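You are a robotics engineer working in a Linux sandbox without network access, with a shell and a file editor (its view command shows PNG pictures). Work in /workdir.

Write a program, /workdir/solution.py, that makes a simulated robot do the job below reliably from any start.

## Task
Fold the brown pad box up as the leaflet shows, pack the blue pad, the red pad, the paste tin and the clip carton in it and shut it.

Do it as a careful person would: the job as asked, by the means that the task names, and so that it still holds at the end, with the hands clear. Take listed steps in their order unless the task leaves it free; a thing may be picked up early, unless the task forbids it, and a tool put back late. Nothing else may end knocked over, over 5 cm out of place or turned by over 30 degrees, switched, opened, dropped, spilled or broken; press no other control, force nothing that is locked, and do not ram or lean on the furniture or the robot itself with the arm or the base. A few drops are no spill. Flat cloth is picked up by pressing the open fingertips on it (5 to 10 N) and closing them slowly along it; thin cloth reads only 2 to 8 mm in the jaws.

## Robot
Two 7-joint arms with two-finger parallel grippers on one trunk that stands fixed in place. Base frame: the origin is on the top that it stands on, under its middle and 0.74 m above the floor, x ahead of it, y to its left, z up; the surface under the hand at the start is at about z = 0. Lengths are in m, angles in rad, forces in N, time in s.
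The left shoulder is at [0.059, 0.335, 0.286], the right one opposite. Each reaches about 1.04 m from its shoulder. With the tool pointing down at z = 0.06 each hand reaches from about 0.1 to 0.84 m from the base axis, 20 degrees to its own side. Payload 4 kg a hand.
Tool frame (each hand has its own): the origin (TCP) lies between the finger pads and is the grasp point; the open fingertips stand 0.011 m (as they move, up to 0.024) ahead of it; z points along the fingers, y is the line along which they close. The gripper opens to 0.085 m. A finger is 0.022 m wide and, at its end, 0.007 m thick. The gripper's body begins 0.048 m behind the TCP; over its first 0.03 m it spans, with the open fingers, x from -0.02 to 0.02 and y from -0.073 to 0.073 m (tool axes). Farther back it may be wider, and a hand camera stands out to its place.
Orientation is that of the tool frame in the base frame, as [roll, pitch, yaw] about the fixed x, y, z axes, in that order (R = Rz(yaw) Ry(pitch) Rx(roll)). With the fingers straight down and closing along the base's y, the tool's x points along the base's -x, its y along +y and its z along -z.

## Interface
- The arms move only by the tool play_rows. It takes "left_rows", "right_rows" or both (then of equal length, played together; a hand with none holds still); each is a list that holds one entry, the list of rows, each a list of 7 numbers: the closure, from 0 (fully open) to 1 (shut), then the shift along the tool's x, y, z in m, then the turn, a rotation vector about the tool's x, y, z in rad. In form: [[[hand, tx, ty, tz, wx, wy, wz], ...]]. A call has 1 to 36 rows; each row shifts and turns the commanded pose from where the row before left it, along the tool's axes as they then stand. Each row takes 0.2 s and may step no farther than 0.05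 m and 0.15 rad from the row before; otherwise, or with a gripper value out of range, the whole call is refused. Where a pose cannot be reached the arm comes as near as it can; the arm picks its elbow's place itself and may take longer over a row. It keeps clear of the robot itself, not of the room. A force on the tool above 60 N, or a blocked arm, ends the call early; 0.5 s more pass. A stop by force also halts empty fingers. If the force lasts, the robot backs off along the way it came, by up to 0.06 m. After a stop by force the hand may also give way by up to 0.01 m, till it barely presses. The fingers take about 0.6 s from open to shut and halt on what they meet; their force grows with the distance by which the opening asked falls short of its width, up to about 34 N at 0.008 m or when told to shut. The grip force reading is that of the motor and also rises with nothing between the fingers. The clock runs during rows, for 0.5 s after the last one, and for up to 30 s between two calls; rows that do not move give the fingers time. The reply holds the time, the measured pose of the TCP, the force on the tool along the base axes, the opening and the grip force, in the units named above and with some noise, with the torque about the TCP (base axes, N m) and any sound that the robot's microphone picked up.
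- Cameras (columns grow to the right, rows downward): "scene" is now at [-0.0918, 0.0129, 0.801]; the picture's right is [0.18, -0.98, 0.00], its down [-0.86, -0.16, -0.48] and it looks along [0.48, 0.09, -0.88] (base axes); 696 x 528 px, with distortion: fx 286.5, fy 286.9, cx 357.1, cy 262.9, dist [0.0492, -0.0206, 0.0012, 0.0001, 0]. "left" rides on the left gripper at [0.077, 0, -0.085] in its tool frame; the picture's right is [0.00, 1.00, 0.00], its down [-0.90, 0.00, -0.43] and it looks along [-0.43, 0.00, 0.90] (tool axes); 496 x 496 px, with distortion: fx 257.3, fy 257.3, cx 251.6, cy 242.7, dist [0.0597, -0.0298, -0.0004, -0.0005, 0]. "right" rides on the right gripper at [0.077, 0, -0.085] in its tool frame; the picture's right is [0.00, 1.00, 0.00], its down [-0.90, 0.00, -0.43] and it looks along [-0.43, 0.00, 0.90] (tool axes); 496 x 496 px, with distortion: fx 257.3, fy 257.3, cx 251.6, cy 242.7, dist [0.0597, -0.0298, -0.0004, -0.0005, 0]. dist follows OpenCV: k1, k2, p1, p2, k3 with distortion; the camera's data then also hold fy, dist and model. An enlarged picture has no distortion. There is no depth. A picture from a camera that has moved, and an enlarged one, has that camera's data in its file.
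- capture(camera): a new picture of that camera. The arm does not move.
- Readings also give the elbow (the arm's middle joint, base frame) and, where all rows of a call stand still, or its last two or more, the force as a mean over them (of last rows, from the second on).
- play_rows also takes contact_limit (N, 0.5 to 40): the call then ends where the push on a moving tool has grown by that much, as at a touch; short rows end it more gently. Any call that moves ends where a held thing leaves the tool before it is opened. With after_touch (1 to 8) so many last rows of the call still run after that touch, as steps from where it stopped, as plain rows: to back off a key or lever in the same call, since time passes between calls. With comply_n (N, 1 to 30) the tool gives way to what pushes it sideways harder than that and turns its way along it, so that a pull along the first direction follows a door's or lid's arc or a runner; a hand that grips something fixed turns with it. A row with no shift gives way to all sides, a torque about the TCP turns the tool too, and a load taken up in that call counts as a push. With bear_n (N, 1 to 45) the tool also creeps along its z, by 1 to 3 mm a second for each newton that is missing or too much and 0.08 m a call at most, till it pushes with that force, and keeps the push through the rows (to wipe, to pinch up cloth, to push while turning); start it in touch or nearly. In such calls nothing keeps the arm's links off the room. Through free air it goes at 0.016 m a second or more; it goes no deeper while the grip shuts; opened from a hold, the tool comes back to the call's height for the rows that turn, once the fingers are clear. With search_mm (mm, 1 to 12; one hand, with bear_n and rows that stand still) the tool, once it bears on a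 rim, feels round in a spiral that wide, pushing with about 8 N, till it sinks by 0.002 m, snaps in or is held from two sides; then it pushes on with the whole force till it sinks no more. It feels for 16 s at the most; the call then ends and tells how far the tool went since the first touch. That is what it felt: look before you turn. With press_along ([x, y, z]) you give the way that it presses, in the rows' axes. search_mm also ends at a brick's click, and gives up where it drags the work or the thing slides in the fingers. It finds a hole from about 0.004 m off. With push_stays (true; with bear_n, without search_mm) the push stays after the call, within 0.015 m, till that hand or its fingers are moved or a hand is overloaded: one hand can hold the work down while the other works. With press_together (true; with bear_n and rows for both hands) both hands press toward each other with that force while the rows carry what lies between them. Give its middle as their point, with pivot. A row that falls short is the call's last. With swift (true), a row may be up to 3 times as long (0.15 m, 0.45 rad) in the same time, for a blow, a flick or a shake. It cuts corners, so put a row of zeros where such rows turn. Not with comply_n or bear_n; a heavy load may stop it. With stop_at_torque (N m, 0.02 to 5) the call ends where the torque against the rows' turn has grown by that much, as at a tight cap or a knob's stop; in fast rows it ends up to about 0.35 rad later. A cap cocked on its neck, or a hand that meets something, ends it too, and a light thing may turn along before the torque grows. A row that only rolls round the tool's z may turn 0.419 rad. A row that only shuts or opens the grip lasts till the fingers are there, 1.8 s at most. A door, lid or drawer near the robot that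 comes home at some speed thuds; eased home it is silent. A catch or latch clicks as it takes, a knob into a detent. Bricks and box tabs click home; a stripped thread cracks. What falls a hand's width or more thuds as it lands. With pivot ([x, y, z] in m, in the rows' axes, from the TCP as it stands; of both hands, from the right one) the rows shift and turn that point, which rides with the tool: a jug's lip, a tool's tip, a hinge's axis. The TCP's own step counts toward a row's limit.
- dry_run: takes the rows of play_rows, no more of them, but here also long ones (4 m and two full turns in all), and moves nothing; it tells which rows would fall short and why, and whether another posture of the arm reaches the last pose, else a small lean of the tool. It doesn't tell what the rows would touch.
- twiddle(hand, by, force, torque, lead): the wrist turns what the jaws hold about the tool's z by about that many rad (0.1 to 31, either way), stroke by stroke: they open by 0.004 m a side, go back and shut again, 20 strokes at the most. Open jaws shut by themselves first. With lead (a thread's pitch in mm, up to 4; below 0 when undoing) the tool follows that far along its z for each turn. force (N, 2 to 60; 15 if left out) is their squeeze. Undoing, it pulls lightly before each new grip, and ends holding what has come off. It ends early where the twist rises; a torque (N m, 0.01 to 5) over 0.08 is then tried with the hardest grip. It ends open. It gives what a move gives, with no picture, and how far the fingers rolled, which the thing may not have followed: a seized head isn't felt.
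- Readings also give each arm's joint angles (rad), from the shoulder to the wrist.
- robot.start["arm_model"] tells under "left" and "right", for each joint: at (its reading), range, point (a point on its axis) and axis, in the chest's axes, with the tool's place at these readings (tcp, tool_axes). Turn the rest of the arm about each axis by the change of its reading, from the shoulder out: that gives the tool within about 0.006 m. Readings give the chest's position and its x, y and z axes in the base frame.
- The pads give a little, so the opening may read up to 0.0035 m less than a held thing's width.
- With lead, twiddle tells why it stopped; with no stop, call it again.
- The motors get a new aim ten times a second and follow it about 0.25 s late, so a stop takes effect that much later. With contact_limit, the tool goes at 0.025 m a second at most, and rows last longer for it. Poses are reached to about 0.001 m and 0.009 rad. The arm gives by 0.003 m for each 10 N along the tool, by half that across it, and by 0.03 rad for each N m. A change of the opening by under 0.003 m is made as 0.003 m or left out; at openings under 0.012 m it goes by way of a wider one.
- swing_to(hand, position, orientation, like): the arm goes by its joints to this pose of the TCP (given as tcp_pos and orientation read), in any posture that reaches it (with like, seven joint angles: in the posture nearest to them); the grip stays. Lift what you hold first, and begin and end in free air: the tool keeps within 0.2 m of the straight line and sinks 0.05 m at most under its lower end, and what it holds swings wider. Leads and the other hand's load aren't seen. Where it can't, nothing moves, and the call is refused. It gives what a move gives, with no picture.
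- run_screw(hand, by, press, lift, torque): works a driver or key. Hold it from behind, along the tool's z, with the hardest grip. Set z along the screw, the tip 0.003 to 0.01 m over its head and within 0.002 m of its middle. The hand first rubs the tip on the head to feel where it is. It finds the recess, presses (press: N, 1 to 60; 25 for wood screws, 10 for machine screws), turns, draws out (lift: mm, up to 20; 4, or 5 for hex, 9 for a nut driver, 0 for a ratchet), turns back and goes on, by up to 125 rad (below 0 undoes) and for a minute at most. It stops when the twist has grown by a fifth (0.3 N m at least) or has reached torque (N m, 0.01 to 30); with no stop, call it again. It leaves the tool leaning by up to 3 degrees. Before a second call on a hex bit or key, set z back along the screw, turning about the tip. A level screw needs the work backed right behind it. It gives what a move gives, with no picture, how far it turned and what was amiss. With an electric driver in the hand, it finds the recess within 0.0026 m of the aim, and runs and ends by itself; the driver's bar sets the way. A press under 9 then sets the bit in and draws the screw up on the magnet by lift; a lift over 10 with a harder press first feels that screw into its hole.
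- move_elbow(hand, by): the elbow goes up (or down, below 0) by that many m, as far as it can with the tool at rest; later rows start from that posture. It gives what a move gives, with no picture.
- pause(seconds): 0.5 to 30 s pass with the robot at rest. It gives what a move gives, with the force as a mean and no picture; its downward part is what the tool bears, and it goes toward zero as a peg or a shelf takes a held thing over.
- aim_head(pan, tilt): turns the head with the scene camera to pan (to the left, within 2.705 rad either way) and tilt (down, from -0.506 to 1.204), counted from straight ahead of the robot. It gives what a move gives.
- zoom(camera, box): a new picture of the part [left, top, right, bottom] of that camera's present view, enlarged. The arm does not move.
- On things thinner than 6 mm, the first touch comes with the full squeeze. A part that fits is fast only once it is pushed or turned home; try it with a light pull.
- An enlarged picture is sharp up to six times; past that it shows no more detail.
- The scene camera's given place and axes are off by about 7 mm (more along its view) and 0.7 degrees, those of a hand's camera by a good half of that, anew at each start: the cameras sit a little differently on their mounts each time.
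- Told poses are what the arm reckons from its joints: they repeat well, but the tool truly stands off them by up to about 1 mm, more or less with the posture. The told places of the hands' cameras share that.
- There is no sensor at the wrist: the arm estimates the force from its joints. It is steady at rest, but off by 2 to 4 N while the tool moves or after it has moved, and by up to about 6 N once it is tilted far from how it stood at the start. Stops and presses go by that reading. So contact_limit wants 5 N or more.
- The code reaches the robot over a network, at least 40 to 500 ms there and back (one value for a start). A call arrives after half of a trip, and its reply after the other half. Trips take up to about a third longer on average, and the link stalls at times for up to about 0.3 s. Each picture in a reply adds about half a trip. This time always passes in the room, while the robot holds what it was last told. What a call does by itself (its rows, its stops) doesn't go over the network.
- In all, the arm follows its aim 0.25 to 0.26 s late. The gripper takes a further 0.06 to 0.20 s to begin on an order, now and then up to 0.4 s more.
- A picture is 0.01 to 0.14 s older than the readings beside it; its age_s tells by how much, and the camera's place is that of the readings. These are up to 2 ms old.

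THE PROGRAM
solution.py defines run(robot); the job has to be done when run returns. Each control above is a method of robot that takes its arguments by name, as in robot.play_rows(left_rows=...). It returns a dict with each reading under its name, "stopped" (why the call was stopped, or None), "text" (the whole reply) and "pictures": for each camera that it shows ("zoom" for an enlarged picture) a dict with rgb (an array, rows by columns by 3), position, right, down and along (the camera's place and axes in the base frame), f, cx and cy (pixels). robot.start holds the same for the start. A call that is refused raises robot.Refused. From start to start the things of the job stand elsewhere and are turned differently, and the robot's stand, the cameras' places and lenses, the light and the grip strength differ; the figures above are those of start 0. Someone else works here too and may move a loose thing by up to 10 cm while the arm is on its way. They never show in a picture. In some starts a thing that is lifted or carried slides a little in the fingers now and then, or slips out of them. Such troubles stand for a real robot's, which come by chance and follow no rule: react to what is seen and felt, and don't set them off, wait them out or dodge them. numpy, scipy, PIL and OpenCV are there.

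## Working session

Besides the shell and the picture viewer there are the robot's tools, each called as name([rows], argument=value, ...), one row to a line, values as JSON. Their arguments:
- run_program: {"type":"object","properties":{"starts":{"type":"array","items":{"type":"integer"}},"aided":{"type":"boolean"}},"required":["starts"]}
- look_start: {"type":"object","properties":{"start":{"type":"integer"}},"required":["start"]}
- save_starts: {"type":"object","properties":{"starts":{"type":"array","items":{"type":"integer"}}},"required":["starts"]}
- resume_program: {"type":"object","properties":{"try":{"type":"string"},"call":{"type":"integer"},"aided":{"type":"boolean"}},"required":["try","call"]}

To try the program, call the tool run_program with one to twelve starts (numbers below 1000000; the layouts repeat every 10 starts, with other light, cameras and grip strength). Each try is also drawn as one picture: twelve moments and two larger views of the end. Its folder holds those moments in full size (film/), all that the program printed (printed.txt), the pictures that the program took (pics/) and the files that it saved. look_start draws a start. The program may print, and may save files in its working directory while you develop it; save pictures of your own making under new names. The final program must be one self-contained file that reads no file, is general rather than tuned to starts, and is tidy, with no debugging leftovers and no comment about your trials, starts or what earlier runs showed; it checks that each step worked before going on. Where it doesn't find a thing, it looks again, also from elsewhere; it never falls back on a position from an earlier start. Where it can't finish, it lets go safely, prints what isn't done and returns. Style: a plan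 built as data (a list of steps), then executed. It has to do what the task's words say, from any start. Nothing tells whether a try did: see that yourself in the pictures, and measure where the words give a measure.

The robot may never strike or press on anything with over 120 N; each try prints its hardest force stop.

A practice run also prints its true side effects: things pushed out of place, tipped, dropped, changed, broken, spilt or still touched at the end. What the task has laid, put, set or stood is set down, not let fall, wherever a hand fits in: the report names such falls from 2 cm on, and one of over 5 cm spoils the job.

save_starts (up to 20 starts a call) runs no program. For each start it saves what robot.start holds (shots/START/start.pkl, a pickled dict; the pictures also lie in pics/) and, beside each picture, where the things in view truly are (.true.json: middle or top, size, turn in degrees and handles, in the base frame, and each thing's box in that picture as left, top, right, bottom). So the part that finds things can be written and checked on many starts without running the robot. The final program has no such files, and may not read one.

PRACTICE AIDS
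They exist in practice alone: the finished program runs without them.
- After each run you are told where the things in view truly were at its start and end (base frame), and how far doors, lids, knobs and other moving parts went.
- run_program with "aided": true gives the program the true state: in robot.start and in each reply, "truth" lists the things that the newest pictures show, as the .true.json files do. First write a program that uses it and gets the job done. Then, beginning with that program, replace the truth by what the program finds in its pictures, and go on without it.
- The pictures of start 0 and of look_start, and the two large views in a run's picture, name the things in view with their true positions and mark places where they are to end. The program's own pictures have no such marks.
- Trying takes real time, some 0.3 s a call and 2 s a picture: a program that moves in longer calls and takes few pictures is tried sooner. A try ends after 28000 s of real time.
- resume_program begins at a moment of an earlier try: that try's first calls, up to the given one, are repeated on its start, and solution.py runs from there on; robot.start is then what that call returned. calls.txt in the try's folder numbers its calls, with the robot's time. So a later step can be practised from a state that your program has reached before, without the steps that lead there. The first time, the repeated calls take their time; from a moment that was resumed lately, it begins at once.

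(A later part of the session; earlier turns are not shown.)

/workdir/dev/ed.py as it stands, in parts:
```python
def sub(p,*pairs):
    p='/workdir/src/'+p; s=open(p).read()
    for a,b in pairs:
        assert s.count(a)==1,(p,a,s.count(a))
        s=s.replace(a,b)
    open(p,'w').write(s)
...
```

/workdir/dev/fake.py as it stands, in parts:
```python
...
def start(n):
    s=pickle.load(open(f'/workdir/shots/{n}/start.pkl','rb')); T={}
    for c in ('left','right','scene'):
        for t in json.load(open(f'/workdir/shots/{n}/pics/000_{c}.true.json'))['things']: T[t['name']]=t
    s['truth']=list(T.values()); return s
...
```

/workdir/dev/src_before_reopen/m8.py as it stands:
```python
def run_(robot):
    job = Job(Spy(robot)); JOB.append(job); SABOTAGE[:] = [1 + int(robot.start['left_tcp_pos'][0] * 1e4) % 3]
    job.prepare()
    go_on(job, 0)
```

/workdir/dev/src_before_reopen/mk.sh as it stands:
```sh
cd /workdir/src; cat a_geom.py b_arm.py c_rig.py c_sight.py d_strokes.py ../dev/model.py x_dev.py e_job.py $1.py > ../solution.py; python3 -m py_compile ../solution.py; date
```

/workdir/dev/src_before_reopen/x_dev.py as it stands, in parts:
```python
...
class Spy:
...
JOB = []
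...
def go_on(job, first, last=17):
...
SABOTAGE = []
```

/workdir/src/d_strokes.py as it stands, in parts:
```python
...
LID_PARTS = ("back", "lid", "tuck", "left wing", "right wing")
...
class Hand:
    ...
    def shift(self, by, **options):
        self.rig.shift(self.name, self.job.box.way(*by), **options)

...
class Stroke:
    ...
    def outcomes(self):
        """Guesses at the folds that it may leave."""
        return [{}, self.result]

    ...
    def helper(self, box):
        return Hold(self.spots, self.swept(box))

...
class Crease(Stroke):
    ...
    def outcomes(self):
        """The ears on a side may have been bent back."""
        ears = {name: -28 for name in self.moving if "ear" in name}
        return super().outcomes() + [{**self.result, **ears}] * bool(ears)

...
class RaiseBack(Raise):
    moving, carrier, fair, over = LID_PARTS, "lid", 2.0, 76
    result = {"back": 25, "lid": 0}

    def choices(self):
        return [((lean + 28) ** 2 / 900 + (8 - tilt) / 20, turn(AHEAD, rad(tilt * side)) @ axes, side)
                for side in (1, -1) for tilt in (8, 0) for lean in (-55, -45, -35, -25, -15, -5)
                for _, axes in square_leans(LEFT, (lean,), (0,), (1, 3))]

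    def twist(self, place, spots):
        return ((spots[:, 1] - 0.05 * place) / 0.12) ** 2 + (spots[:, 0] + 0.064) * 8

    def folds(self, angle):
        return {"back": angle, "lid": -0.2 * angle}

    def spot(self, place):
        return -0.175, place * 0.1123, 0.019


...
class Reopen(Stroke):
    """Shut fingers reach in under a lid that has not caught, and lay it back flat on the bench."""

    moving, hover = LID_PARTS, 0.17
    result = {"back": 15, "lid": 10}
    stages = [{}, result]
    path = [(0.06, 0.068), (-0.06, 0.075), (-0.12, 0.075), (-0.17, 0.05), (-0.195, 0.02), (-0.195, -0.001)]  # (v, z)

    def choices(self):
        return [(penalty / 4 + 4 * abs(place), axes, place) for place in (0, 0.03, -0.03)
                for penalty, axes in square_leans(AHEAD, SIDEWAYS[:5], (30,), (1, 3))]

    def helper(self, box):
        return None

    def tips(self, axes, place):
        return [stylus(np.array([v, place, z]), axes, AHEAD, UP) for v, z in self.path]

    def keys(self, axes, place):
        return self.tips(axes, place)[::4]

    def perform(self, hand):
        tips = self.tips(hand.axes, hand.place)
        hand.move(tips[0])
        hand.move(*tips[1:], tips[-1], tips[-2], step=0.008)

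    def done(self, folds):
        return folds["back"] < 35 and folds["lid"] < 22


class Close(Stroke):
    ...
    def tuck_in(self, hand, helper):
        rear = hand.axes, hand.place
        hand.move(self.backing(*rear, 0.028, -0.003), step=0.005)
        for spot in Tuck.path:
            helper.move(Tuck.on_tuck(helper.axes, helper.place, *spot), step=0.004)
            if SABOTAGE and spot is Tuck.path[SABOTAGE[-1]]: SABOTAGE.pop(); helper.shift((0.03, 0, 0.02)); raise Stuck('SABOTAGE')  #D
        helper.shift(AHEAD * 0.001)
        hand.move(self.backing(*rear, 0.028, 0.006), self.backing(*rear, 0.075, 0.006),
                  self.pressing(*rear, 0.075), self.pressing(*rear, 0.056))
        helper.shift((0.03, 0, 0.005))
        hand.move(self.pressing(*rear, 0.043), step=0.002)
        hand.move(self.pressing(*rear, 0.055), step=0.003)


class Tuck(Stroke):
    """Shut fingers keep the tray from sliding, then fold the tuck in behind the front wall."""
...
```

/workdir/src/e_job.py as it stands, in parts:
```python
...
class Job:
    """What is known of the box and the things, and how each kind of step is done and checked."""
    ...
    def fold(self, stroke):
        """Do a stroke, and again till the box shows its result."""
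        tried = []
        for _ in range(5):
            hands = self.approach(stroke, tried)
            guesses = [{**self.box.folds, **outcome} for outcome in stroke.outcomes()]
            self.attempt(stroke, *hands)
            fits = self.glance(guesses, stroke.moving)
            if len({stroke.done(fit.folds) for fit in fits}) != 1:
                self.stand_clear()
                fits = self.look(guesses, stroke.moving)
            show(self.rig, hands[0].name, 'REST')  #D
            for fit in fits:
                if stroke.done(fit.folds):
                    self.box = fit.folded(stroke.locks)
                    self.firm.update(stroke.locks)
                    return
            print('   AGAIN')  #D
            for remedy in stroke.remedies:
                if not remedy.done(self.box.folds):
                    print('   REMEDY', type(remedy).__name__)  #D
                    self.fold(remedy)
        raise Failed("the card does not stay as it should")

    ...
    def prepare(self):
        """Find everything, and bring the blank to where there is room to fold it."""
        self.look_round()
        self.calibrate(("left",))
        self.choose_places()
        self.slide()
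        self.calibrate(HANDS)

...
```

resume_program(try="069_start200", call=630, aided=true)

```text
start 200: the program ran to its end; ended at 1348 s after 225 calls; force stops 0; side effects: none; picture: runs/080_start200/film.png
truly, at the start (base frame, m): brown pad box middle [0.308, -0.007, 0.002], turned 77.0 degrees; blue pad middle [0.428, 0.268, 0.021], turned 95.0 degrees; brown pad box inside top [0.307, -0.006, 0.003], turned 77.0 degrees; red pad middle [0.351, 0.264, 0.021], turned 90.0 degrees; paste tin middle [0.272, 0.261, 0.023], turned 101.0 degrees; clip carton middle [0.197, 0.257, 0.023], turned 97.0 degrees; brown pad box front wall middle [0.392, -0.026, 0.002], turned to -0.0 degrees (shut 90.0, open 0.0); brown pad box wall top middle [0.416, -0.032, 0.002], turned to -0.0 degrees (shut 90.0, open 0.0); brown pad box inner wall middle [0.44, -0.038, 0.002], turned to -0.0 degrees (shut 90.0, open 0.0); brown pad box right front ear middle [0.426, 0.11, 0.002], turned to -0.0 degrees (shut 90.0, open 0.0); brown pad box right side middle [0.341, 0.13, 0.002], turned to 0.0 degrees (shut 90.0, open 0.0); brown pad box back wall middle [0.225, 0.013, 0.002], turned to -0.0 degrees (shut 90.0, open 0.0); brown pad box left front ear middle [0.362, -0.164, 0.002], turned to -0.0 degrees (shut 90.0, open 0.0); brown pad box left side middle [0.276, -0.143, 0.002], turned to 0.0 degrees (shut 90.0, open 0.0); brown pad box right back ear middle [0.258, 0.15, 0.002], turned to 0.0 degrees (shut 90.0, open 0.0); brown pad box left back ear middle [0.193, -0.124, 0.002], turned to 0.0 degrees (shut 90.0, open 0.0)
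truly, at the end (base frame, m): brown pad box middle [0.385, -0.163, 0.002], turned 43.0 degrees; brown pad box inside top [0.384, -0.161, 0.003], turned 43.0 degrees; brown pad box back wall middle [0.341, -0.115, 0.023], turned to 86.9 degrees (shut 90.0, open 0.0); brown pad box left front ear middle [0.36, -0.27, 0.024], turned to 89.5 degrees (shut 90.0, open 0.0); brown pad box lid middle [0.38, -0.157, 0.046], turned to 91.3 degrees (shut 90.0, open 0.0); brown pad box wall top middle [0.427, -0.207, 0.045], turned to 81.0 degrees (shut 90.0, open 0.0); brown pad box right lid wing middle [0.465, -0.082, 0.031], turned to 95.3 degrees (shut 90.0, open 0.0); brown pad box right side middle [0.472, -0.081, 0.023], turned to 88.9 degrees (shut 90.0, open 0.0); brown pad box left lid wing middle [0.301, -0.237, 0.031], turned to 94.8 degrees (shut 90.0, open 0.0); brown pad box left side middle [0.299, -0.245, 0.023], turned to 88.8 degrees (shut 90.0, open 0.0); brown pad box lid flap middle [0.422, -0.201, 0.031], turned to 87.8 degrees (shut 90.0, open 0.0); brown pad box front wall middle [0.43, -0.209, 0.023], turned to 89.4 degrees (shut 90.0, open 0.0); brown pad box inner wall middle [0.425, -0.204, 0.025], turned to 97.9 degrees (shut 90.0, open 0.0); brown pad box left back ear middle [0.275, -0.184, 0.023], turned to 89.4 degrees (shut 90.0, open 0.0); pad kit board middle [0.312, 0.262, 0.006], turned 93.0 degrees; beige shorts middle [0.222, -0.629, 0.036], its own corners (two of the hem, then the upper outer ends) [[0.272, -0.641, 0.001], [0.266, -0.524, 0.001], [0.156, -0.511, 0.004], [0.134, -0.66, 0.002]], the middle of its top edge [0.202, -0.553, 0.001], 17% lying open
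truly, parts that move: brown pad box front wall turns from 90 (shut) to 0 (open) degrees: -0 at the start, -0 to 89.4 on the way, 89.4 at the end; brown pad box wall top turns from 90 (shut) to 0 (open) degrees: -0 at the start, -0 to 81 on the way, 81 at the end; brown pad box inner wall turns from 90 (shut) to 0 (open) degrees: -0 at the start, -0 to 98.1 on the way, 97.9 at the end; brown pad box right front ear turns from 90 (shut) to 0 (open) degrees: -0 at the start, -0 to 89.5 on the way, 89.5 at the end; brown pad box right side turns from 90 (shut) to 0 (open) degrees: 0 at the start, 0 to 89.2 on the way, 88.9 at the end; brown pad box back wall turns from 90 (shut) to 0 (open) degrees: -0 at the start, -0.1 to 90.6 on the way, 86.9 at the end; brown pad box left front ear turns from 90 (shut) to 0 (open) degrees: -0 at the start, -0 to 89.7 on the way, 89.5 at the end; brown pad box left side turns from 90 (shut) to 0 (open) degrees: 0 at the start, 0 to 88.8 on the way, 88.8 at the end
 rW96 | lag [0 0 0] F [-2  2  2] w0 | 0.387 -0.164 -46 #790 1298s
  stan1843 F89 R81 I98 B76 L48 T52 lS89 rS88 lfe90 rfe90 lbe83 rbe88 lW97 rW96 | lag [ 0 -1  0] F [0 0 0] w0 | 0.387 -0.164 -46 #791 1299s
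  brin1795 F89 R81 I98 B91 L59 T52 lS89 rS88 lfe90 rfe90 lbe83 rbe90 lW97 rW96 | lag [0 0 0] F [0 1 3] w0 | 0.387 -0.164 -46 #792 1302s
   SEE 0.66 err [2.5 2.  0.3] moved 0.005 #795
  take1850 F89 R81 I98 B90 L61 T65 lS89 rS88 lfe90 rfe90 lbe83 rbe90 lW97 rW96 | lag [0 0 1] F [2 2 2] w0 | 0.387 -0.164 -46 #796 1307s
  brin1800 F89 R81 I98 B90 L61 T65 lS89 rS88 lfe90 rfe90 lbe90 rbe90 lW97 rW96 | lag [-1  0 -1] F [-1  1  1] w0 | 0.387 -0.164 -46 #797 1310s
  tuck1805 F89 R81 I98 B91 L60 T70 lS89 rS89 lfe90 rfe90 lbe90 rbe90 lW97 rW96 | lag [-2  0  0] F [-5  2  2] w0 | 0.388 -0.165 -46 #798 1311s
  tuck1807 F89 R81 I98 B91 L60 T79 lS89 rS89 lfe90 rfe90 lbe90 rbe90 lW97 rW96 | lag [0 0 1] F [3 1 3] w0 | 0.388 -0.166 -45 #799 1312s
  tuck1807 F89 R81 I98 B91 L61 T92 lS89 rS89 lfe90 rfe90 lbe90 rbe90 lW97 rW96 | lag [1 0 2] F [4 1 3] w0 | 0.388 -0.166 -45 #800 1313s
  tuck1807 F89 R81 I98 B89 L63 T102 lS89 rS89 lfe90 rfe90 lbe90 rbe90 lW97 rW96 | lag [2 0 2] F [ 7 -1  4] w0 | 0.388 -0.166 -45 #801 1314s
  tuck1807 F89 R81 I98 B88 L68 T105 lS89 rS89 lfe90 rfe90 lbe90 rbe89 lW97 rW96 | lag [3 0 2] F [ 7 -1  4] w0 | 0.388 -0.166 -45 #802 1315s
  tuck1807 F89 R81 I98 B88 L72 T108 lS89 rS89 lfe90 rfe90 lbe90 rbe89 lW97 rW96 | lag [3 0 2] F [ 7 -1  3] w0 | 0.388 -0.166 -45 #803 1316s
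  tuck1807 F89 R81 I98 B88 L74 T108 lS89 rS89 lfe90 rfe90 lbe90 rbe89 lW97 rW96 | lag [3 0 2] F [6 0 2] w0 | 0.388 -0.166 -45 #804 1318s
  tuck1810 F89 R81 I98 B86 L81 T91 lS89 rS89 lfe90 rfe90 lbe90 rbe89 lW97 rW96 | lag [1 1 3] F [2 4 6] w0 | 0.386 -0.163 -47 #806 1320s
  tuck1813 F89 R81 I98 B87 L91 T88 lS89 rS89 lfe90 rfe90 lbe90 rbe89 lW97 rW95 | lag [2 0 3] F [2 2 5] w0 | 0.386 -0.163 -47 #808 1323s
  tuck1814 F89 R81 I98 B87 L91 T88 lS89 rS89 lfe90 rfe90 lbe90 rbe89 lW97 rW95 | lag [0 0 0] F [0 1 0] w0 | 0.385 -0.163 -47 #809 1325s
   SEE 0.78 err [1.3 3.1 0.6] moved 0.006 | [87, 93, 56, 103, 96] 367 | [87, 92, 62, 107, 83] 359 | [87, 93, 56, 103, 82] 374 #814
  REST    F89 R81 I98 B87 L91 T88 lS89 rS89 lfe90 rfe90 lbe90 rbe89 lW97 rW95 | lag [ 0  0 -1] F [0 1 0] w0 | 0.385 -0.163 -47 #814 1327s
   SEE 0.75 err [-0.1  4.  -0.1] moved 0.003 #819
  END     F89 R81 I98 B87 L91 T88 lS89 rS89 lfe90 rfe90 lbe89 rbe89 lW95 rW95 | lag [0 0 0] F [0 1 0] w0 | 0.385 -0.163 -47 #819 1347s
```

```bash
cd /workdir && cat runs/080_start200/printed.txt | grep -v "THING\|refused\|room" | sed 's/F89 R81 I98 //; s/lS.. rS.. lfe.. rfe.. //' | cut -c1-170 | head -90
```

```text
   SEE 0.75 err [0.7 1.9 0.2] moved 0.028 | [23, 0, 31, 102, 94] 374 | [23, 0, 29, 102, 94] 377 | [22, 2, 28, 106, 94] 353 #598
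REMEDY TuckCrease
  costs ['0.8', '0.8', '0.8']
   left z[ 0.    0.47 -0.88] x[-1.  0.  0.] -0.04 c0.6 right z[-0.26  0.   -0.97] x[ 1.   0.  -0.3] (-0.16, 0.04) c0.2
  sett1349 B3 L-3 T31 lbe83 rbe81 lW97 rW96 | lag [1 0 0] F [0 1 0] w0 | 0.374 -0.150 -45 #607 1006s
   beyond 0.0
  foll1460 T31 lbe83 rbe81 lW97 rW96 | lag [-1  0  0] F [1 1 1] w0 | 0.374 -0.150 -45 #612 1011s
  foll1460 T96 lbe83 rbe81 lW97 rW96 | lag [-2  0  1] F [-7  1  3] w0 | 0.374 -0.150 -45 #613 1014s
  foll1460 T48 lbe83 rbe81 lW97 rW96 | lag [1 0 0] F [1 1 2] w0 | 0.374 -0.150 -45 #614 1016s
   SEE 0.61 err [-2.4 -1.2  1.4] moved 0.008 | [-54] 118 | [-47] 105 #619
  REST    B6 T48 lbe83 rbe81 lW97 rW96 | lag [0 0 0] F [1 2 0] w0 | 0.374 -0.150 -45 #619 1019s
   AGAIN
  costs ['1.1', '1.2', '1.2']
   right z[ 0.    0.26 -0.97] x[-1.  0.  0.] -0.04 c0.4 left z[-0.47  0.   -0.88] x[ 0.9  0.  -0.5] (-0.175, 0.04) c0.8
   swing off like by 0.18 [ 0.471  0.037 -0.021  2.244 -0.393  1.255 -0.468] [ 0.641  0.036  0.16   2.25  -0.399  1.258 -0.45 ]
   swing off like by 0.15 [ 0.958  0.031 -0.529  2.183 -0.051  0.915 -0.037] [ 1.108  0.025 -0.376  2.187 -0.061  0.914 -0.025]
   SEE 0.56 err [-2.7 -0.9  1.5] moved 0.001 #629
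  sett1349 B2 L-2 T48 lbe83 rbe81 lW97 rW96 | lag [0 0 0] F [0 1 2] w0 | 0.374 -0.150 -45 #630 1044s
  foll1460 T50 lbe83 rbe81 lW97 rW96 | lag [-3  1  3] F [-4 -1  4] w0 | 0.374 -0.150 -45 #636 1050s
  foll1460 T74 lbe83 rbe81 lW97 rW96 | lag [-1  0  0] F [-4  1  0] w0 | 0.375 -0.150 -45 #637 1051s
  foll1460 T57 lbe83 rbe81 lW97 rW96 | lag [-3  1  2] F [-4 -2  2] w0 | 0.375 -0.150 -45 #639 1054s
  foll1460 T85 lbe83 rbe81 lW97 rW96 | lag [-2  1  1] F [-4  1  0] w0 | 0.375 -0.150 -45 #640 1055s
  foll1460 T62 lbe83 rbe81 lW97 rW96 | lag [-4  0  3] F [-5  0  3] w0 | 0.375 -0.150 -45 #642 1058s
  foll1460 T90 lbe83 rbe81 lW97 rW96 | lag [-5  0  0] F [-8 -1 -1] w0 | 0.375 -0.151 -45 #643 1059s
  the tuck slipped off the fingertip
   SEE 0.62 err [-2.8 -1.8  2.2] moved 0.011 | [-24] 115 #649
  REST    B6 T49 lbe83 rbe81 lW97 rW96 | lag [0 0 0] F [-1  0 -1] w0 | 0.375 -0.151 -45 #649 1062s
   AGAIN
  costs ['1.3', '1.3', '1.3']
   left z[ 0.  0. -1.] x[-1.  0.  0.] 0 c0.5 right z[-0.47  0.   -0.88] x[ 0.9  0.  -0.5] (-0.16, 0) c0.7
   SEE 0.55 err [-2.6 -1.7  2.2] moved 0.000 #658
  sett1349 B2 L-1 T49 lbe83 rbe81 lW97 rW96 | lag [ 0 -1  0] F [-1  1  0] w0 | 0.375 -0.151 -45 #659 1087s
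  foll1460 T49 lbe83 rbe81 lW97 rW96 | lag [-3  0  3] F [-6  2 12] w0 | 0.375 -0.151 -45 #664 1092s
  foll1460 T73 lbe83 rbe81 lW97 rW96 | lag [-1  0  0] F [-3  0  2] w0 | 0.375 -0.151 -45 #665 1093s
  foll1460 T54 lbe83 rbe81 lW97 rW96 | lag [-4  0  3] F [-6  2 11] w0 | 0.375 -0.151 -45 #667 1096s
  foll1460 T83 lbe83 rbe81 lW97 rW96 | lag [-1  0  0] F [-4  2  2] w0 | 0.375 -0.151 -45 #668 1097s
  foll1460 T59 lbe83 rbe81 lW97 rW96 | lag [-5  0  3] F [-9  3 13] w0 | 0.375 -0.151 -45 #670 1100s
  foll1460 T90 lbe83 rbe81 lW97 rW96 | lag [-3  0  0] F [-5  1  1] w0 | 0.375 -0.151 -45 #671 1101s
  the tuck slipped off the fingertip
   SEE 0.59 err [-2.7 -1.1  1.8] moved 0.009 | [21] 110 #677
  REST    B6 T50 lbe83 rbe81 lW97 rW96 | lag [ 0  0 -1] F [1 1 1] w0 | 0.375 -0.151 -45 #677 1104s
   AGAIN
  costs ['1.3', '1.5', '1.5']
   left z[ 0.    0.26 -0.97] x[-1.  0.  0.] 0 c0.5 right z[-0.26  0.   -0.97] x[ 1.   0.  -0.3] (-0.16, 0) c0.4
   SEE 0.59 err [-2.9 -1.   1.5] moved 0.001 #693
  sett1349 B2 L-1 T50 lbe83 rbe81 lW97 rW96 | lag [ 0 -1  0] F [ 0 -1  0] w0 | 0.375 -0.151 -45 #694 1122s
   beyond 0.0
  foll1460 T50 lbe83 rbe81 lW97 rW96 | lag [ 0 -1  0] F [0 1 0] w0 | 0.375 -0.151 -45 #699 1127s
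  foll1460 T93 lbe83 rbe81 lW97 rW96 | lag [-3 -1  1] F [-9  1  3] w0 | 0.375 -0.151 -45 #700 1131s
  foll1460 T51 lbe83 rbe81 lW97 rW96 | lag [ 0 -1  0] F [1 1 0] w0 | 0.375 -0.151 -45 #701 1133s
   SEE 0.71 err [-1.5  0.9  0.2] moved 0.002 | [50] 244 | [50] 221 #706
  REST    B6 T51 lbe83 rbe81 lW97 rW96 | lag [0 0 0] F [-1  2  1] w0 | 0.375 -0.151 -45 #706 1135s
REMEDY RaiseBack
  costs ['1.9', '1.9', '1.9']
   right z[ 0.42 -0.13 -0.9 ] x[0.9 0.1 0.4] -1 c1.1 left z[-0.   -0.26 -0.97] x[ 1. -0.  0.] (-0.04, 0) c0.4
  sett1349 B6 T51 lbe83 rbe81 lW97 rW96 | lag [0 0 4] F [-3  4 10] w0 | 0.375 -0.151 -45 #718 1177s
  work1591 B5 L-2 T51 lbe83 rbe81 lW97 rW96 | lag [ 0  0 -1] F [ 0 -2 -1] w46 | 0.377 -0.153 -45 #724 1183s
  work1592 B6 L-2 T51 lbe83 rbe81 lW97 rW98 | lag [ 0 -1  0] F [ 0 -4 -1] w3 | 0.377 -0.154 -46 #725 1186s
  work1593 B69 T51 lbe88 rbe88 lW97 rW98 | lag [-1 -1 -1] F [-3 -3 -5] w3 | 0.378 -0.155 -46 #726 1189s
  work1594 B43 T51 lbe85 rbe84 lW97 rW98 | lag [ 1 -1 -1] F [ 1 -3 -2] w3 | 0.378 -0.155 -46 #727 1190s
   SEE 0.74 err [-0.9  0.5  0.1] moved 0.004 | [26, 0, 47, 102, 94] 328 | [26, 0, 48, 101, 95] 328 #733
  REST    B26 T51 lbe83 rbe81 lW97 rW96 | lag [0 0 0] F [-1  0 -1] w41 | 0.379 -0.155 -45 #733 1194s
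  costs ['1.3', '1.5', '1.5']
   left z[ 0.17  0.25 -0.95] x[-1.   0.  -0.2] 0 c0.7 right z[-0.5   0.22 -0.84] x[-0.  -1.  -0.3] 0 c0.7
  sett1780 B26 T51 lbe83 rbe81 lW97 rW96 | lag [1 0 0] F [ 2  0 -1] w0 | 0.379 -0.155 -45 #743 1216s
   SEE 0.73 err [-0.7  2.1  0. ] moved 0.002 #745
  brin1791 B26 T51 lbe83 rbe81 lW97 rW96 | lag [0 0 0] F [0 2 1] w0 | 0.378 -0.155 -46 #746 1219s
  brin1792 B91 L28 T51 lbe83 rbe81 lW97 rW96 | lag [0 0 1] F [-2  1  2] w0 | 0.378 -0.155 -46 #747 1224s
  stan1843 B91 L28 T51 lbe83 rbe90 lW97 rW96 | lag [ 0 -1  0] F [0 0 0] w0 | 0.378 -0.155 -46 #748 1225s
  brin1795 B91 L58 T51 lbe83 rbe90 lW97 rW96 | lag [1 0 2] F [0 2 4] w0 | 0.378 -0.155 -46 #749 1228s
   SEE 0.71 err [2.6 2.  0.5] moved 0.004 #752
  take1850 B90 L60 T64 lbe83 rbe90 lW97 rW96 | lag [1 0 0] F [ 1 -1  2] w0 | 0.378 -0.155 -46 #753 1232s
  brin1800 B90 L61 T64 lbe90 rbe90 lW97 rW96 | lag [-1 -1 -1] F [ 0  2 -1] w0 | 0.378 -0.155 -46 #754 1235s
  tuck1805 B91 L60 T68 lbe90 rbe90 lW97 rW96 | lag [-3 -1  0] F [-4  1  2] w0 | 0.379 -0.156 -46 #755 1236s
  tuck1807 B91 L60 T78 lbe90 rbe90 lW97 rW96 | lag [1 0 1] F [3 0 3] w0 | 0.379 -0.156 -46 #756 1237s
  tuck1807 B90 L61 T92 lbe90 rbe90 lW97 rW96 | lag [1 0 1] F [4 0 3] w0 | 0.379 -0.156 -46 #757 1238s
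  tuck1807 B89 L64 T102 lbe89 rbe89 lW97 rW96 | lag [3 0 1] F [ 6 -2  4] w0 | 0.379 -0.156 -46 #758 1240s
  SABOTAGE
   SEE 0.73 err [1.1 0.7 0.1] moved 0.014 | [62, 38, 73, 101, 97] 284 #764
  REST    B65 L34 T54 lbe88 rbe87 lW97 rW96 | lag [ 0 -1  0] F [-1  2  1] w0 | 0.388 -0.165 -46 #764 1242s
   AGAIN
   REMEDY Reopen
  costs ['0.6', '0.7', '0.7']
   right z[-0.5   0.   -0.87] x[-0. -1.  0.] 0 c0.6
   SEE 0.59 err [-0.6  2.1  0.1] moved 0.003 #771
  perf1722 B50 L34 T54 lbe86 rbe86 lW97 rW96 | lag [1 0 0] F [ 0  0 -1] w0 | 0.388 -0.165 -46 #772 1263s
  perf1723 B3 L8 T51 lbe83 rbe81 lW97 rW96 | lag [1 0 0] F [0 0 0] w0 | 0.388 -0.165 -46 #774 1273s
   SEE 0.70 err [-2.1  2.2  0.3] moved 0.002 | [15, 2, 57, 104, 101] 270 #778
  REST    B9 L11 T51 lbe83 rbe81 lW97 rW96 | lag [ 1  0 -1] F [ 0  1 -1] w0 | 0.388 -0.165 -46 #778 1274s
  costs ['1.7', '1.8', '1.9']
```

```bash
cd /workdir && cat runs/080_start200/printed.txt | grep -v "THING\|refused\|room" | sed 's/F89 R81 I98 //; s/lS.. rS.. lfe.. rfe.. //' | cut -c1-170 | sed -n '90,99p'; sed -n '/^def track/,/^def discover/p' src/c_sight.py
```

```text
  costs ['1.7', '1.8', '1.9']
   left z[ 0.17  0.25 -0.95] x[-1.   0.  -0.2] -0.025 c0.7 right z[-0.5   0.   -0.87] x[-0. -1.  0.] -0.025 c1.0
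   SEE 0.74 err [-0.4  2.   0.3] moved 0.002 #785
  sett1780 B9 L11 T51 lbe83 rbe81 lW97 rW96 | lag [1 0 0] F [ 2  1 -1] w0 | 0.388 -0.164 -46 #786 1290s
   SEE 0.73 err [-1.   1.9  0. ] moved 0.004 #788
  brin1791 B9 L11 T51 lbe83 rbe81 lW97 rW96 | lag [0 0 0] F [0 1 0] w0 | 0.387 -0.164 -46 #789 1293s
  brin1792 B76 L48 T52 lbe83 rbe88 lW97 rW96 | lag [0 0 0] F [-2  2  2] w0 | 0.387 -0.164 -46 #790 1298s
  stan1843 B76 L48 T52 lbe83 rbe88 lW97 rW96 | lag [ 0 -1  0] F [0 0 0] w0 | 0.387 -0.164 -46 #791 1299s
  brin1795 B91 L59 T52 lbe83 rbe90 lW97 rW96 | lag [0 0 0] F [0 1 3] w0 | 0.387 -0.164 -46 #792 1302s
   SEE 0.66 err [2.5 2.  0.3] moved 0.005 #795
def track(box, views, firm):
    """The box where the pictures show it, at its last place or some way off."""
    fits = [align(box, views, firm)]
    if clearness(fits[0], views) < 0.74:
        overhead = [view for view in views if view.camera == "scene"] or views
        trials = search(box, overhead, box.place, 0.13, box.place[2] + rad(np.arange(-45, 46, 3)))
        fits += [align(trial, views, firm) for trial in trials[:3]]
    return max(fits, key=lambda fit: evidence(fit, views))


def discover(box, views, firm):
```

```bash
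cd /workdir && for f in runs/07[2-8]*/printed.txt runs/06[0-8]*/printed.txt; do sed -n '/^== 12/,/^== 13/p' $f | grep -B1 "REST" | sed 's/.*moved ......//; s/| lag.*//' | tr '\n' ' ' | cut -c1-150; echo; done | grep . | head -60
```

```text
| [22, 0, 49, 102, 98] 285 | [23, 0, 47, 102, 102] 270 | [23, 0, 49, 103, 96] 276 #478   REST    B23 T47  
| [22, 0, 48, 103, 100] 322 | [19, 4, 47, 103, 94] 316 | [22, 0, 49, 101, 94] 319 #450   REST    B22 T46  
| [23, 0, 48, 104, 95] 380 | [23, 0, 48, 99, 94] 392 #533   REST    B24 T45  
| [23, 0, 54, 104, 101] 331 | [23, 0, 54, 102, 91] 349 | [23, 0, 54, 103, 90] 346 #760   REST    B24 T50  
| [25, 0, 47, 106, 103] 303 | [25, 0, 48, 99, 100] 306 | [25, 0, 47, 106, 93] 327 #633   REST    B26 L-1 T44  
| [25, 0, 48, 103, 103] 356 | [24, 0, 48, 90, 99] 361 | [24, 0, 48, 95, 104] 369 #783   REST    B24 T48  
| [24, 0, 49, 105, 103] 298 | [24, 0, 49, 107, 97] 292 | [24, 0, 49, 103, 96] 298 #447   REST    B24 T48  
| [21, 0, 43, 101, 99] 334 | [20, 0, 45, 101, 95] 333 #532   REST    B20 T43  
| [21, 0, 47, 101, 99] 389 | [20, 0, 48, 99, 92] 403 | [20, 0, 47, 101, 92] 408 #494   REST    B21 T45  
| [22, 0, 50, 107, 97] 331 | [25, -4, 52, 106, 96] 336 | [22, 0, 50, 102, 97] 342 #442   REST    B22 T47  
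| [24, 0, 50, 101, 97] 362 | [23, 0, 51, 100, 94] 362 | [24, 0, 51, 101, 101] 359 #749   REST    B24 T47  
| [26, 0, 46, 102, 98] 352 | [29, -4, 48, 97, 94] 361 | [26, 0, 45, 101, 93] 350 #494   REST    B26 L-1 T44  
| [22, 0, 49, 100, 95] 381 | [22, 0, 48, 99, 102] 394 | [22, 0, 49, 99, 101] 372 #493   REST    B23 T46  
| [23, 0, 46, 103, 97] 363 | [22, 0, 47, 99, 92] 370 #524   REST    B23 T46  
| [24, 0, 53, 105, 102] 346 | [24, 0, 53, 101, 106] 346 | [24, 0, 53, 103, 102] 350 #651   REST    B25 T50  
| [20, 0, 44, 104, 97] 312 | [20, 0, 45, 100, 98] 299 | [20, 0, 44, 100, 98] 305 #445   REST    B20 T45  
| [25, 0, 49, 104, 102] 305 | [25, 0, 49, 97, 93] 321 #631   REST    B25 T46  
| [22, 0, 48, 101, 94] 367 | [22, 0, 48, 99, 102] 338 | [22, 0, 49, 99, 100] 344 #458   REST    B23 T45  
| [0, 0, 45, 107, 96] 352 | [0, 0, 45, 100, 100] 373 | [-1, 0, 49, 98, 96] 356 #468   REST    T46  -- | [24, 0, 47, 101, 97] 320 | [24, 0, 47, 101, 10
| [20, 0, 50, 102, 98] 322 | [20, 0, 52, 108, 97] 317 | [19, 0, 52, 108, 97] 313 #477   REST    B20 T46  
| [23, 0, 50, 102, 104] 299 | [23, 0, 52, 102, 108] 304 | [23, 0, 52, 100, 100] 309 #583   REST    B24 T48  
| [21, 0, 44, 105, 98] 310 | [21, 0, 43, 102, 92] 313 | [21, 0, 43, 101, 98] 324 #452   REST    B20 T44  
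| [24, 0, 51, 103, 103] 249 | [24, 0, 52, 90, 104] 253 | [25, 0, 50, 99, 101] 226 #744   REST    B26 T46  
| [26, 0, 49, 102, 99] 289 | [28, 0, 42, 101, 93] 306 | [26, 0, 49, 97, 95] 300 #532   REST    B27 L-1 T45  
| [22, 0, 48, 99, 95] 324 | [19, 4, 47, 104, 94] 300 | [22, 0, 48, 99, 95] 326 #464   REST    B23 T46  
| [23, 0, 48, 107, 101] 301 | [25, -4, 51, 103, 94] 306 | [23, 0, 48, 103, 100] 301 #476   REST    B23 T46  
| [21, 0, 48, 101, 98] 260 | [20, 4, 40, 104, 99] 236 | [21, 0, 50, 99, 94] 260 #465   REST    B21 T46  
| [25, 0, 46, 101, 96] 385 | [22, 4, 45, 96, 97] 406 | [25, 0, 47, 99, 100] 391 #646   REST    B25 T46  
| [0, 0, 46, 103, 96] 386 | [0, 0, 46, 100, 96] 382 | [0, 0, 48, 100, 96] 397 #465   REST    T45  -- | [23, 0, 47, 100, 95] 305 | [23, 0, 45, 100, 99]
| [25, 0, 44, 101, 102] 359 | [22, 0, 50, 97, 110] 354 | [25, 0, 45, 96, 111] 352 #808   REST    B24 T46  
| [8, 0, 48, 98, 95] 327 | [8, 0, 50, 101, 95] 328 #460   REST    B10 L-2 T46  -- | [25, 0, 46, 101, 95] 325 | [25, 0, 46, 100, 95] 328 | [25, 0, 46, 
| [24, -4, 49, 101, 101] 334 | [22, 0, 50, 102, 100] 338 #453   REST    B22 T46  
| [23, 0, 48, 102, 97] 319 | [23, 0, 48, 102, 101] 292 | [23, 0, 49, 101, 102] 318 #449   REST    B22 T46  
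```

```bash
cd /workdir/dev && cat > /tmp/e3.py <<'EOF'
from ed import *
sub('d_strokes.py',
 ('''    result = {"back": 15, "lid": 10}
''', '''    result = {"back": 9, "lid": 10}
'''),
 ('''    moving, carrier, fair, over = LID_PARTS, "lid", 2.0, 76
''', '''    moving, carrier, fair, over, slack = LID_PARTS, "lid", 2.0, 76, 8
'''),
 ('''        for spot in Tuck.path:
''', '''        for spot in Tuck.path:
            if SABOTAGE == [0]: SABOTAGE.pop(); print('SABOTAGE 0'); helper.shift((0.04, 0, 0.02)); break  #D
'''))
sub('e_job.py',
 ('''            guesses = [{**self.box.folds, **outcome} for outcome in stroke.outcomes()]
''', '''            guesses = [{**self.box.folds, **stroke.held, **outcome} for outcome in stroke.outcomes()]
'''))
open('/workdir/src/m8.py','w').write('''def run_(robot):
    h = int(robot.start['left_tcp_pos'][0] * 1e4) % 6
    job = Job(Spy(robot)); JOB.append(job); SABOTAGE[:] = [[0], [0], [3], [], [], []][h]
    print('SAB', SABOTAGE)
    job.prepare()
    go_on(job, 0)
''')
EOF
PYTHONPATH=. python3 /tmp/e3.py; sh ../src/mk.sh m8; cat sum.sh
```

```text
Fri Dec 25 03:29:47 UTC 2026
# sum.sh RUN : troubles of each start
for d in /workdir/runs/$1_start*; do echo "## ${d##*/}"; awk '/^== /{k=$2} /AGAIN|STOP|refused|^  the |no tow|Traceback|Error|>>/{print "[" k "]" substr($0,1,100)}' $d/printed.txt | grep -v "held thing\|as was asked\|touch\|click" | sed 's/  */ /g; s/row [0-9]*/row/g; s/it found no way there; nothing moved//' | uniq -c | sed 's/^ *//' | head -${2:-14}; done
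```

run_program(starts=[160,161,162,163,164,165,166,167,168,169], aided=true)

```text
start 160: the program did not end by itself; ended at 57 s after 30 calls; force stops 0; side effects: none; picture: runs/081_start160/film.png
truly, at the start (base frame, m): brown pad box middle [0.308, -0.007, 0.002], turned 77.0 degrees; blue pad middle [0.428, 0.268, 0.021], turned 95.0 degrees; brown pad box inside top [0.307, -0.006, 0.003], turned 77.0 degrees; red pad middle [0.351, 0.264, 0.021], turned 90.0 degrees; paste tin middle [0.272, 0.261, 0.023], turned 101.0 degrees; clip carton middle [0.197, 0.257, 0.023], turned 97.0 degrees; brown pad box front wall middle [0.392, -0.026, 0.002], turned to -0.0 degrees (shut 90.0, open 0.0); brown pad box wall top middle [0.416, -0.032, 0.002], turned to -0.0 degrees (shut 90.0, open 0.0); brown pad box inner wall middle [0.44, -0.038, 0.002], turned to -0.0 degrees (shut 90.0, open 0.0); brown pad box right front ear middle [0.426, 0.11, 0.002], turned to -0.0 degrees (shut 90.0, open 0.0); brown pad box right side middle [0.341, 0.13, 0.002], turned to 0.0 degrees (shut 90.0, open 0.0); brown pad box back wall middle [0.225, 0.013, 0.002], turned to -0.0 degrees (shut 90.0, open 0.0); brown pad box right back ear middle [0.258, 0.15, 0.002], turned to 0.0 degrees (shut 90.0, open 0.0); brown pad box left front ear middle [0.362, -0.164, 0.002], turned to -0.0 degrees (shut 90.0, open 0.0); brown pad box left side middle [0.276, -0.143, 0.002], turned to 0.0 degrees (shut 90.0, open 0.0); brown pad box left back ear middle [0.193, -0.124, 0.002], turned to 0.0 degrees (shut 90.0, open 0.0)
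truly, at the end (base frame, m): brown pad box middle [0.308, -0.007, 0.002], turned 77.0 degrees; blue pad middle [0.428, 0.268, 0.021], turned 95.0 degrees; brown pad box inside top [0.307, -0.006, 0.003], turned 77.0 degrees; red pad middle [0.351, 0.264, 0.021], turned 90.0 degrees; paste tin middle [0.272, 0.261, 0.023], turned 101.0 degrees; clip carton middle [0.197, 0.257, 0.023], turned 97.0 degrees; pad box leaflet middle [-0.165, -0.036, 0.133], turned 91.0 degrees; brown pad box left lid wing middle [0.114, -0.095, 0.002], turned to 0.0 degrees (shut 90.0, open 0.0); brown pad box right side middle [0.341, 0.13, 0.002], turned to 0.0 degrees (shut 90.0, open 0.0); brown pad box right front ear middle [0.426, 0.11, 0.002], turned to -0.0 degrees (shut 90.0, open 0.0); brown pad box left back ear middle [0.193, -0.124, 0.002], turned to 0.0 degrees (shut 90.0, open 0.0); brown pad box right back ear middle [0.258, 0.15, 0.002], turned to 0.0 degrees (shut 90.0, open 0.0); pad kit board middle [0.312, 0.262, 0.006], turned 93.0 degrees; brown pad box front wall middle [0.392, -0.026, 0.002], turned to -0.0 degrees (shut 90.0, open 0.0); brown pad box lid flap middle [0.072, 0.049, 0.002], turned to 0.0 degrees (shut 90.0, open 0.0); brown pad box wall top middle [0.416, -0.032, 0.002], turned to -0.0 degrees (shut 90.0, open 0.0)
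truly, parts that move: brown pad box front wall turns from 90 (shut) to 0 (open) degrees: -0 at the start, -0 to -0 on the way, -0 at the end; brown pad box wall top turns from 90 (shut) to 0 (open) degrees: -0 at the start, -0 to -0 on the way, -0 at the end; brown pad box inner wall turns from 90 (shut) to 0 (open) degrees: -0 at the start, -0 to -0 on the way, -0 at the end; brown pad box right front ear turns from 90 (shut) to 0 (open) degrees: -0 at the start, -0 to -0 on the way, -0 at the end; brown pad box right side turns from 90 (shut) to 0 (open) degrees: 0 at the start, 0 to 0 on the way, 0 at the end; brown pad box back wall turns from 90 (shut) to 0 (open) degrees: -0 at the start, -0 to -0 on the way, -0 at the end; brown pad box right back ear turns from 90 (shut) to 0 (open) degrees: 0 at the start, 0 to 0 on the way, 0 at the end; brown pad box left front ear turns from 90 (shut) to 0 (open) degrees: -0 at the start, -0 to -0 on the way, -0 at the end
SAB [3]
  learn [0.94 0.85 0.89 0.81 0.79] 0.83
   THING blue r0.65 ['0.87', '0.86', '0.86'] [-2. -4. -5.] -3 #12
   THING blue r0.03 ['0.92', '0.91', '0.87'] [-7. -8.  0.] 1 #13
   THING red  r0.65 ['0.91', '0.87', '0.84'] [-2. -3. -5.] -1 #13
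   THING red  r0.03 ['0.91', '0.91', '0.90'] [-6. -5.  0.] -1 #14
   THING past r0.65 ['0.86', '0.86', '0.85'] [-3. -5. -5.] -88 #14
   THING past r0.03 ['0.89', '0.89', '0.87'] [-6. -8.  0.] 80 #15
   THING clip r0.65 ['0.84', '0.82', '0.71'] [-0. -1. -5.] -0 #15
   THING clip r0.03 ['0.94', '0.94', '0.83'] [-3. -4.  0.] -1 #16
   SEE 0.87 err [-3.9 -3.1 -0.2] moved 0.001 #17
  learn [0.93 0.92 0.97] 0.90

start 161: the program ran to its end; ended at 1046 s after 720 calls; force stops 0; side effects: none; picture: runs/081_start161/film.png
truly, at the start (base frame, m): brown pad box middle [0.333, -0.024, 0.002], turned 72.0 degrees; blue pad middle [0.421, 0.281, 0.021], turned 91.0 degrees; brown pad box inside top [0.332, -0.023, 0.003], turned 72.0 degrees; red pad middle [0.344, 0.281, 0.021], turned 86.0 degrees; paste tin middle [0.265, 0.282, 0.023], turned 97.0 degrees; clip carton middle [0.19, 0.283, 0.023], turned 93.0 degrees; brown pad box right side middle [0.376, 0.11, 0.002], turned to 0.0 degrees (shut 90.0, open 0.0); brown pad box right front ear middle [0.46, 0.083, 0.002], turned to -0.0 degrees (shut 90.0, open 0.0); brown pad box front wall middle [0.415, -0.05, 0.002], turned to -0.0 degrees (shut 90.0, open 0.0); pad kit board middle [0.305, 0.282, 0.006], turned 89.0 degrees; brown pad box wall top middle [0.439, -0.058, 0.002], turned to -0.0 degrees (shut 90.0, open 0.0); brown pad box right back ear middle [0.295, 0.136, 0.002], turned to 0.0 degrees (shut 90.0, open 0.0); brown pad box back wall middle [0.252, 0.002, 0.002], turned to -0.0 degrees (shut 90.0, open 0.0); brown pad box inner wall middle [0.462, -0.065, 0.002], turned to -0.0 degrees (shut 90.0, open 0.0); brown pad box right lid wing middle [0.212, 0.152, 0.002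], turned to 0.0 degrees (shut 90.0, open 0.0); brown pad box lid middle [0.175, 0.027, 0.002], turned to -0.0 degrees (shut 90.0, open 0.0)
truly, at the end (base frame, m): brown pad box middle [0.371, -0.2, 0.002], turned 44.0 degrees; brown pad box inside top [0.37, -0.199, 0.003], turned 44.0 degrees; brown pad box wall top middle [0.414, -0.244, 0.045], turned to 81.1 degrees (shut 90.0, open 0.0); brown pad box lid flap middle [0.408, -0.238, 0.029], turned to 87.1 degrees (shut 90.0, open 0.0); brown pad box front wall middle [0.416, -0.246, 0.023], turned to 89.4 degrees (shut 90.0, open 0.0); brown pad box inner wall middle [0.411, -0.241, 0.025], turned to 97.9 degrees (shut 90.0, open 0.0); brown pad box left lid wing middle [0.287, -0.276, 0.03], turned to 94.2 degrees (shut 90.0, open 0.0); pad kit board middle [0.305, 0.282, 0.006], turned 89.0 degrees; brown pad box left side middle [0.287, -0.283, 0.023], turned to 91.8 degrees (shut 90.0, open 0.0); brown pad box lid middle [0.366, -0.195, 0.045], turned to 92.2 degrees (shut 90.0, open 0.0); brown pad box right lid wing middle [0.45, -0.118, 0.03], turned to 94.7 degrees (shut 90.0, open 0.0); brown pad box right side middle [0.456, -0.117, 0.023], turned to 91.8 degrees (shut 90.0, open 0.0); beige shorts middle [0.222, -0.629, 0.036], its own corners (two of the hem, then the upper outer ends) [[0.272, -0.641, 0.001], [0.266, -0.524, 0.001], [0.156, -0.511, 0.004], [0.134, -0.66, 0.002]], the middle of its top edge [0.202, -0.553, 0.001], 17% lying open; brown pad box left back ear middle [0.262, -0.222, 0.022], turned to 89.4 degrees (shut 90.0, open 0.0); brown pad box back wall middle [0.326, -0.153, 0.023], turned to 87.0 degrees (shut 90.0, open 0.0)
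truly, parts that move: brown pad box right side turns from 90 (shut) to 0 (open) degrees: 0 at the start, 0 to 149.9 on the way, 91.8 at the end; brown pad box right front ear turns from 90 (shut) to 0 (open) degrees: -0 at the start, -38.6 to 152.4 on the way, 89.6 at the end; brown pad box front wall turns from 90 (shut) to 0 (open) degrees: -0 at the start, -0 to 92.7 on the way, 89.4 at the end; brown pad box wall top turns from 90 (shut) to 0 (open) degrees: -0 at the start, -0.1 to 122.2 on the way, 81.1 at the end; brown pad box right back ear turns from 90 (shut) to 0 (open) degrees: 0 at the start, -38.6 to 161.5 on the way, 89.4 at the end; brown pad box back wall turns from 90 (shut) to 0 (open) degrees: -0 at the start, -0.2 to 90.6 on the way, 87 at the end; brown pad box inner wall turns from 90 (shut) to 0 (open) degrees: -0 at the start, -6.7 to 108.6 on the way, 97.9 at the end; brown pad box right lid wing turns from 90 (shut) to 0 (open) degrees: 0 at the start, 0 to 172 on the way, 94.7 at the end
 0 2] F [ 4 -1  4] w0 | 0.378 -0.206 -46 #701 1004s
  tuck1808 B82 L67 T107 | lag [1 0 2] F [6 2 4] w0 | 0.378 -0.206 -46 #702 1005s
  tuck1808 B83 L70 T111 | lag [2 0 2] F [6 1 5] w0 | 0.378 -0.206 -46 #703 1006s
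  tuck1808 B84 L74 T114 | lag [2 0 1] F [5 0 4] w0 | 0.378 -0.206 -46 #704 1007s
  tuck1808 B84 L74 T114 | lag [2 0 1] F [5 0 2] w0 | 0.377 -0.206 -46 #705 1008s
  tuck1811 B86 L81 T91 | lag [0 0 4] F [0 1 5] w0 | 0.371 -0.200 -46 #707 1010s
  tuck1814 B87 L92 T87 | lag [2 0 4] F [ 2 -1  4] w0 | 0.371 -0.200 -46 #709 1013s
  tuck1815 B87 L92 T87 | lag [-1 -1  1] F [ 0  0 -1] w0 | 0.371 -0.200 -46 #710 1014s
   SEE 0.72 err [1.5 1.  0.1] moved 0.004 | [87, 93, 87, 97, 97] 295 | [87, 93, 113, 97, 85] 315 | [87, 93, 62, 97, 97] 298 | [87, 93, 113, 89, 79] 314 #715
  REST    B87 L92 T87 | lag [0 0 1] F [-1  1 -2] w0 | 0.371 -0.200 -46 #715 1016s
  END     F89 R81 I98 B87 L92 T87 lS92 rS92 lfe90 rfe90 lbe89 rbe89 lW95 rW94 | lag [0 0 0] F [0 0 0] w0 | 0.371 -0.200 -46 #720 1046s
------------------------------------------------------------------------------------------------------------------------------------------------------------------------------------------------------------------------------------------------------------------------------------------------------------------------------------------------------------------------------------------------------------------------------------------------------------------------------------------------------------------------------------------------------------------------------------------------------------------------------------------------------------------------------------------------------------------------------------------------------------------------------------------------------------------------------------------------------------------------------------------------------------------------------------------------------------------------------------------------------------------------------------------------------------------------------------------------------------------------------------------------------------------------------------------------------------------------------------------------------------------------------------------------------------------------------------------------------------------------------------------------------------------------------------------------------------------------------------------------------------------------------------------------------------

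start 162: the program ran to its end; ended at 875 s after 625 calls; force stops 0; side effects: none; picture: runs/081_start162/film.png
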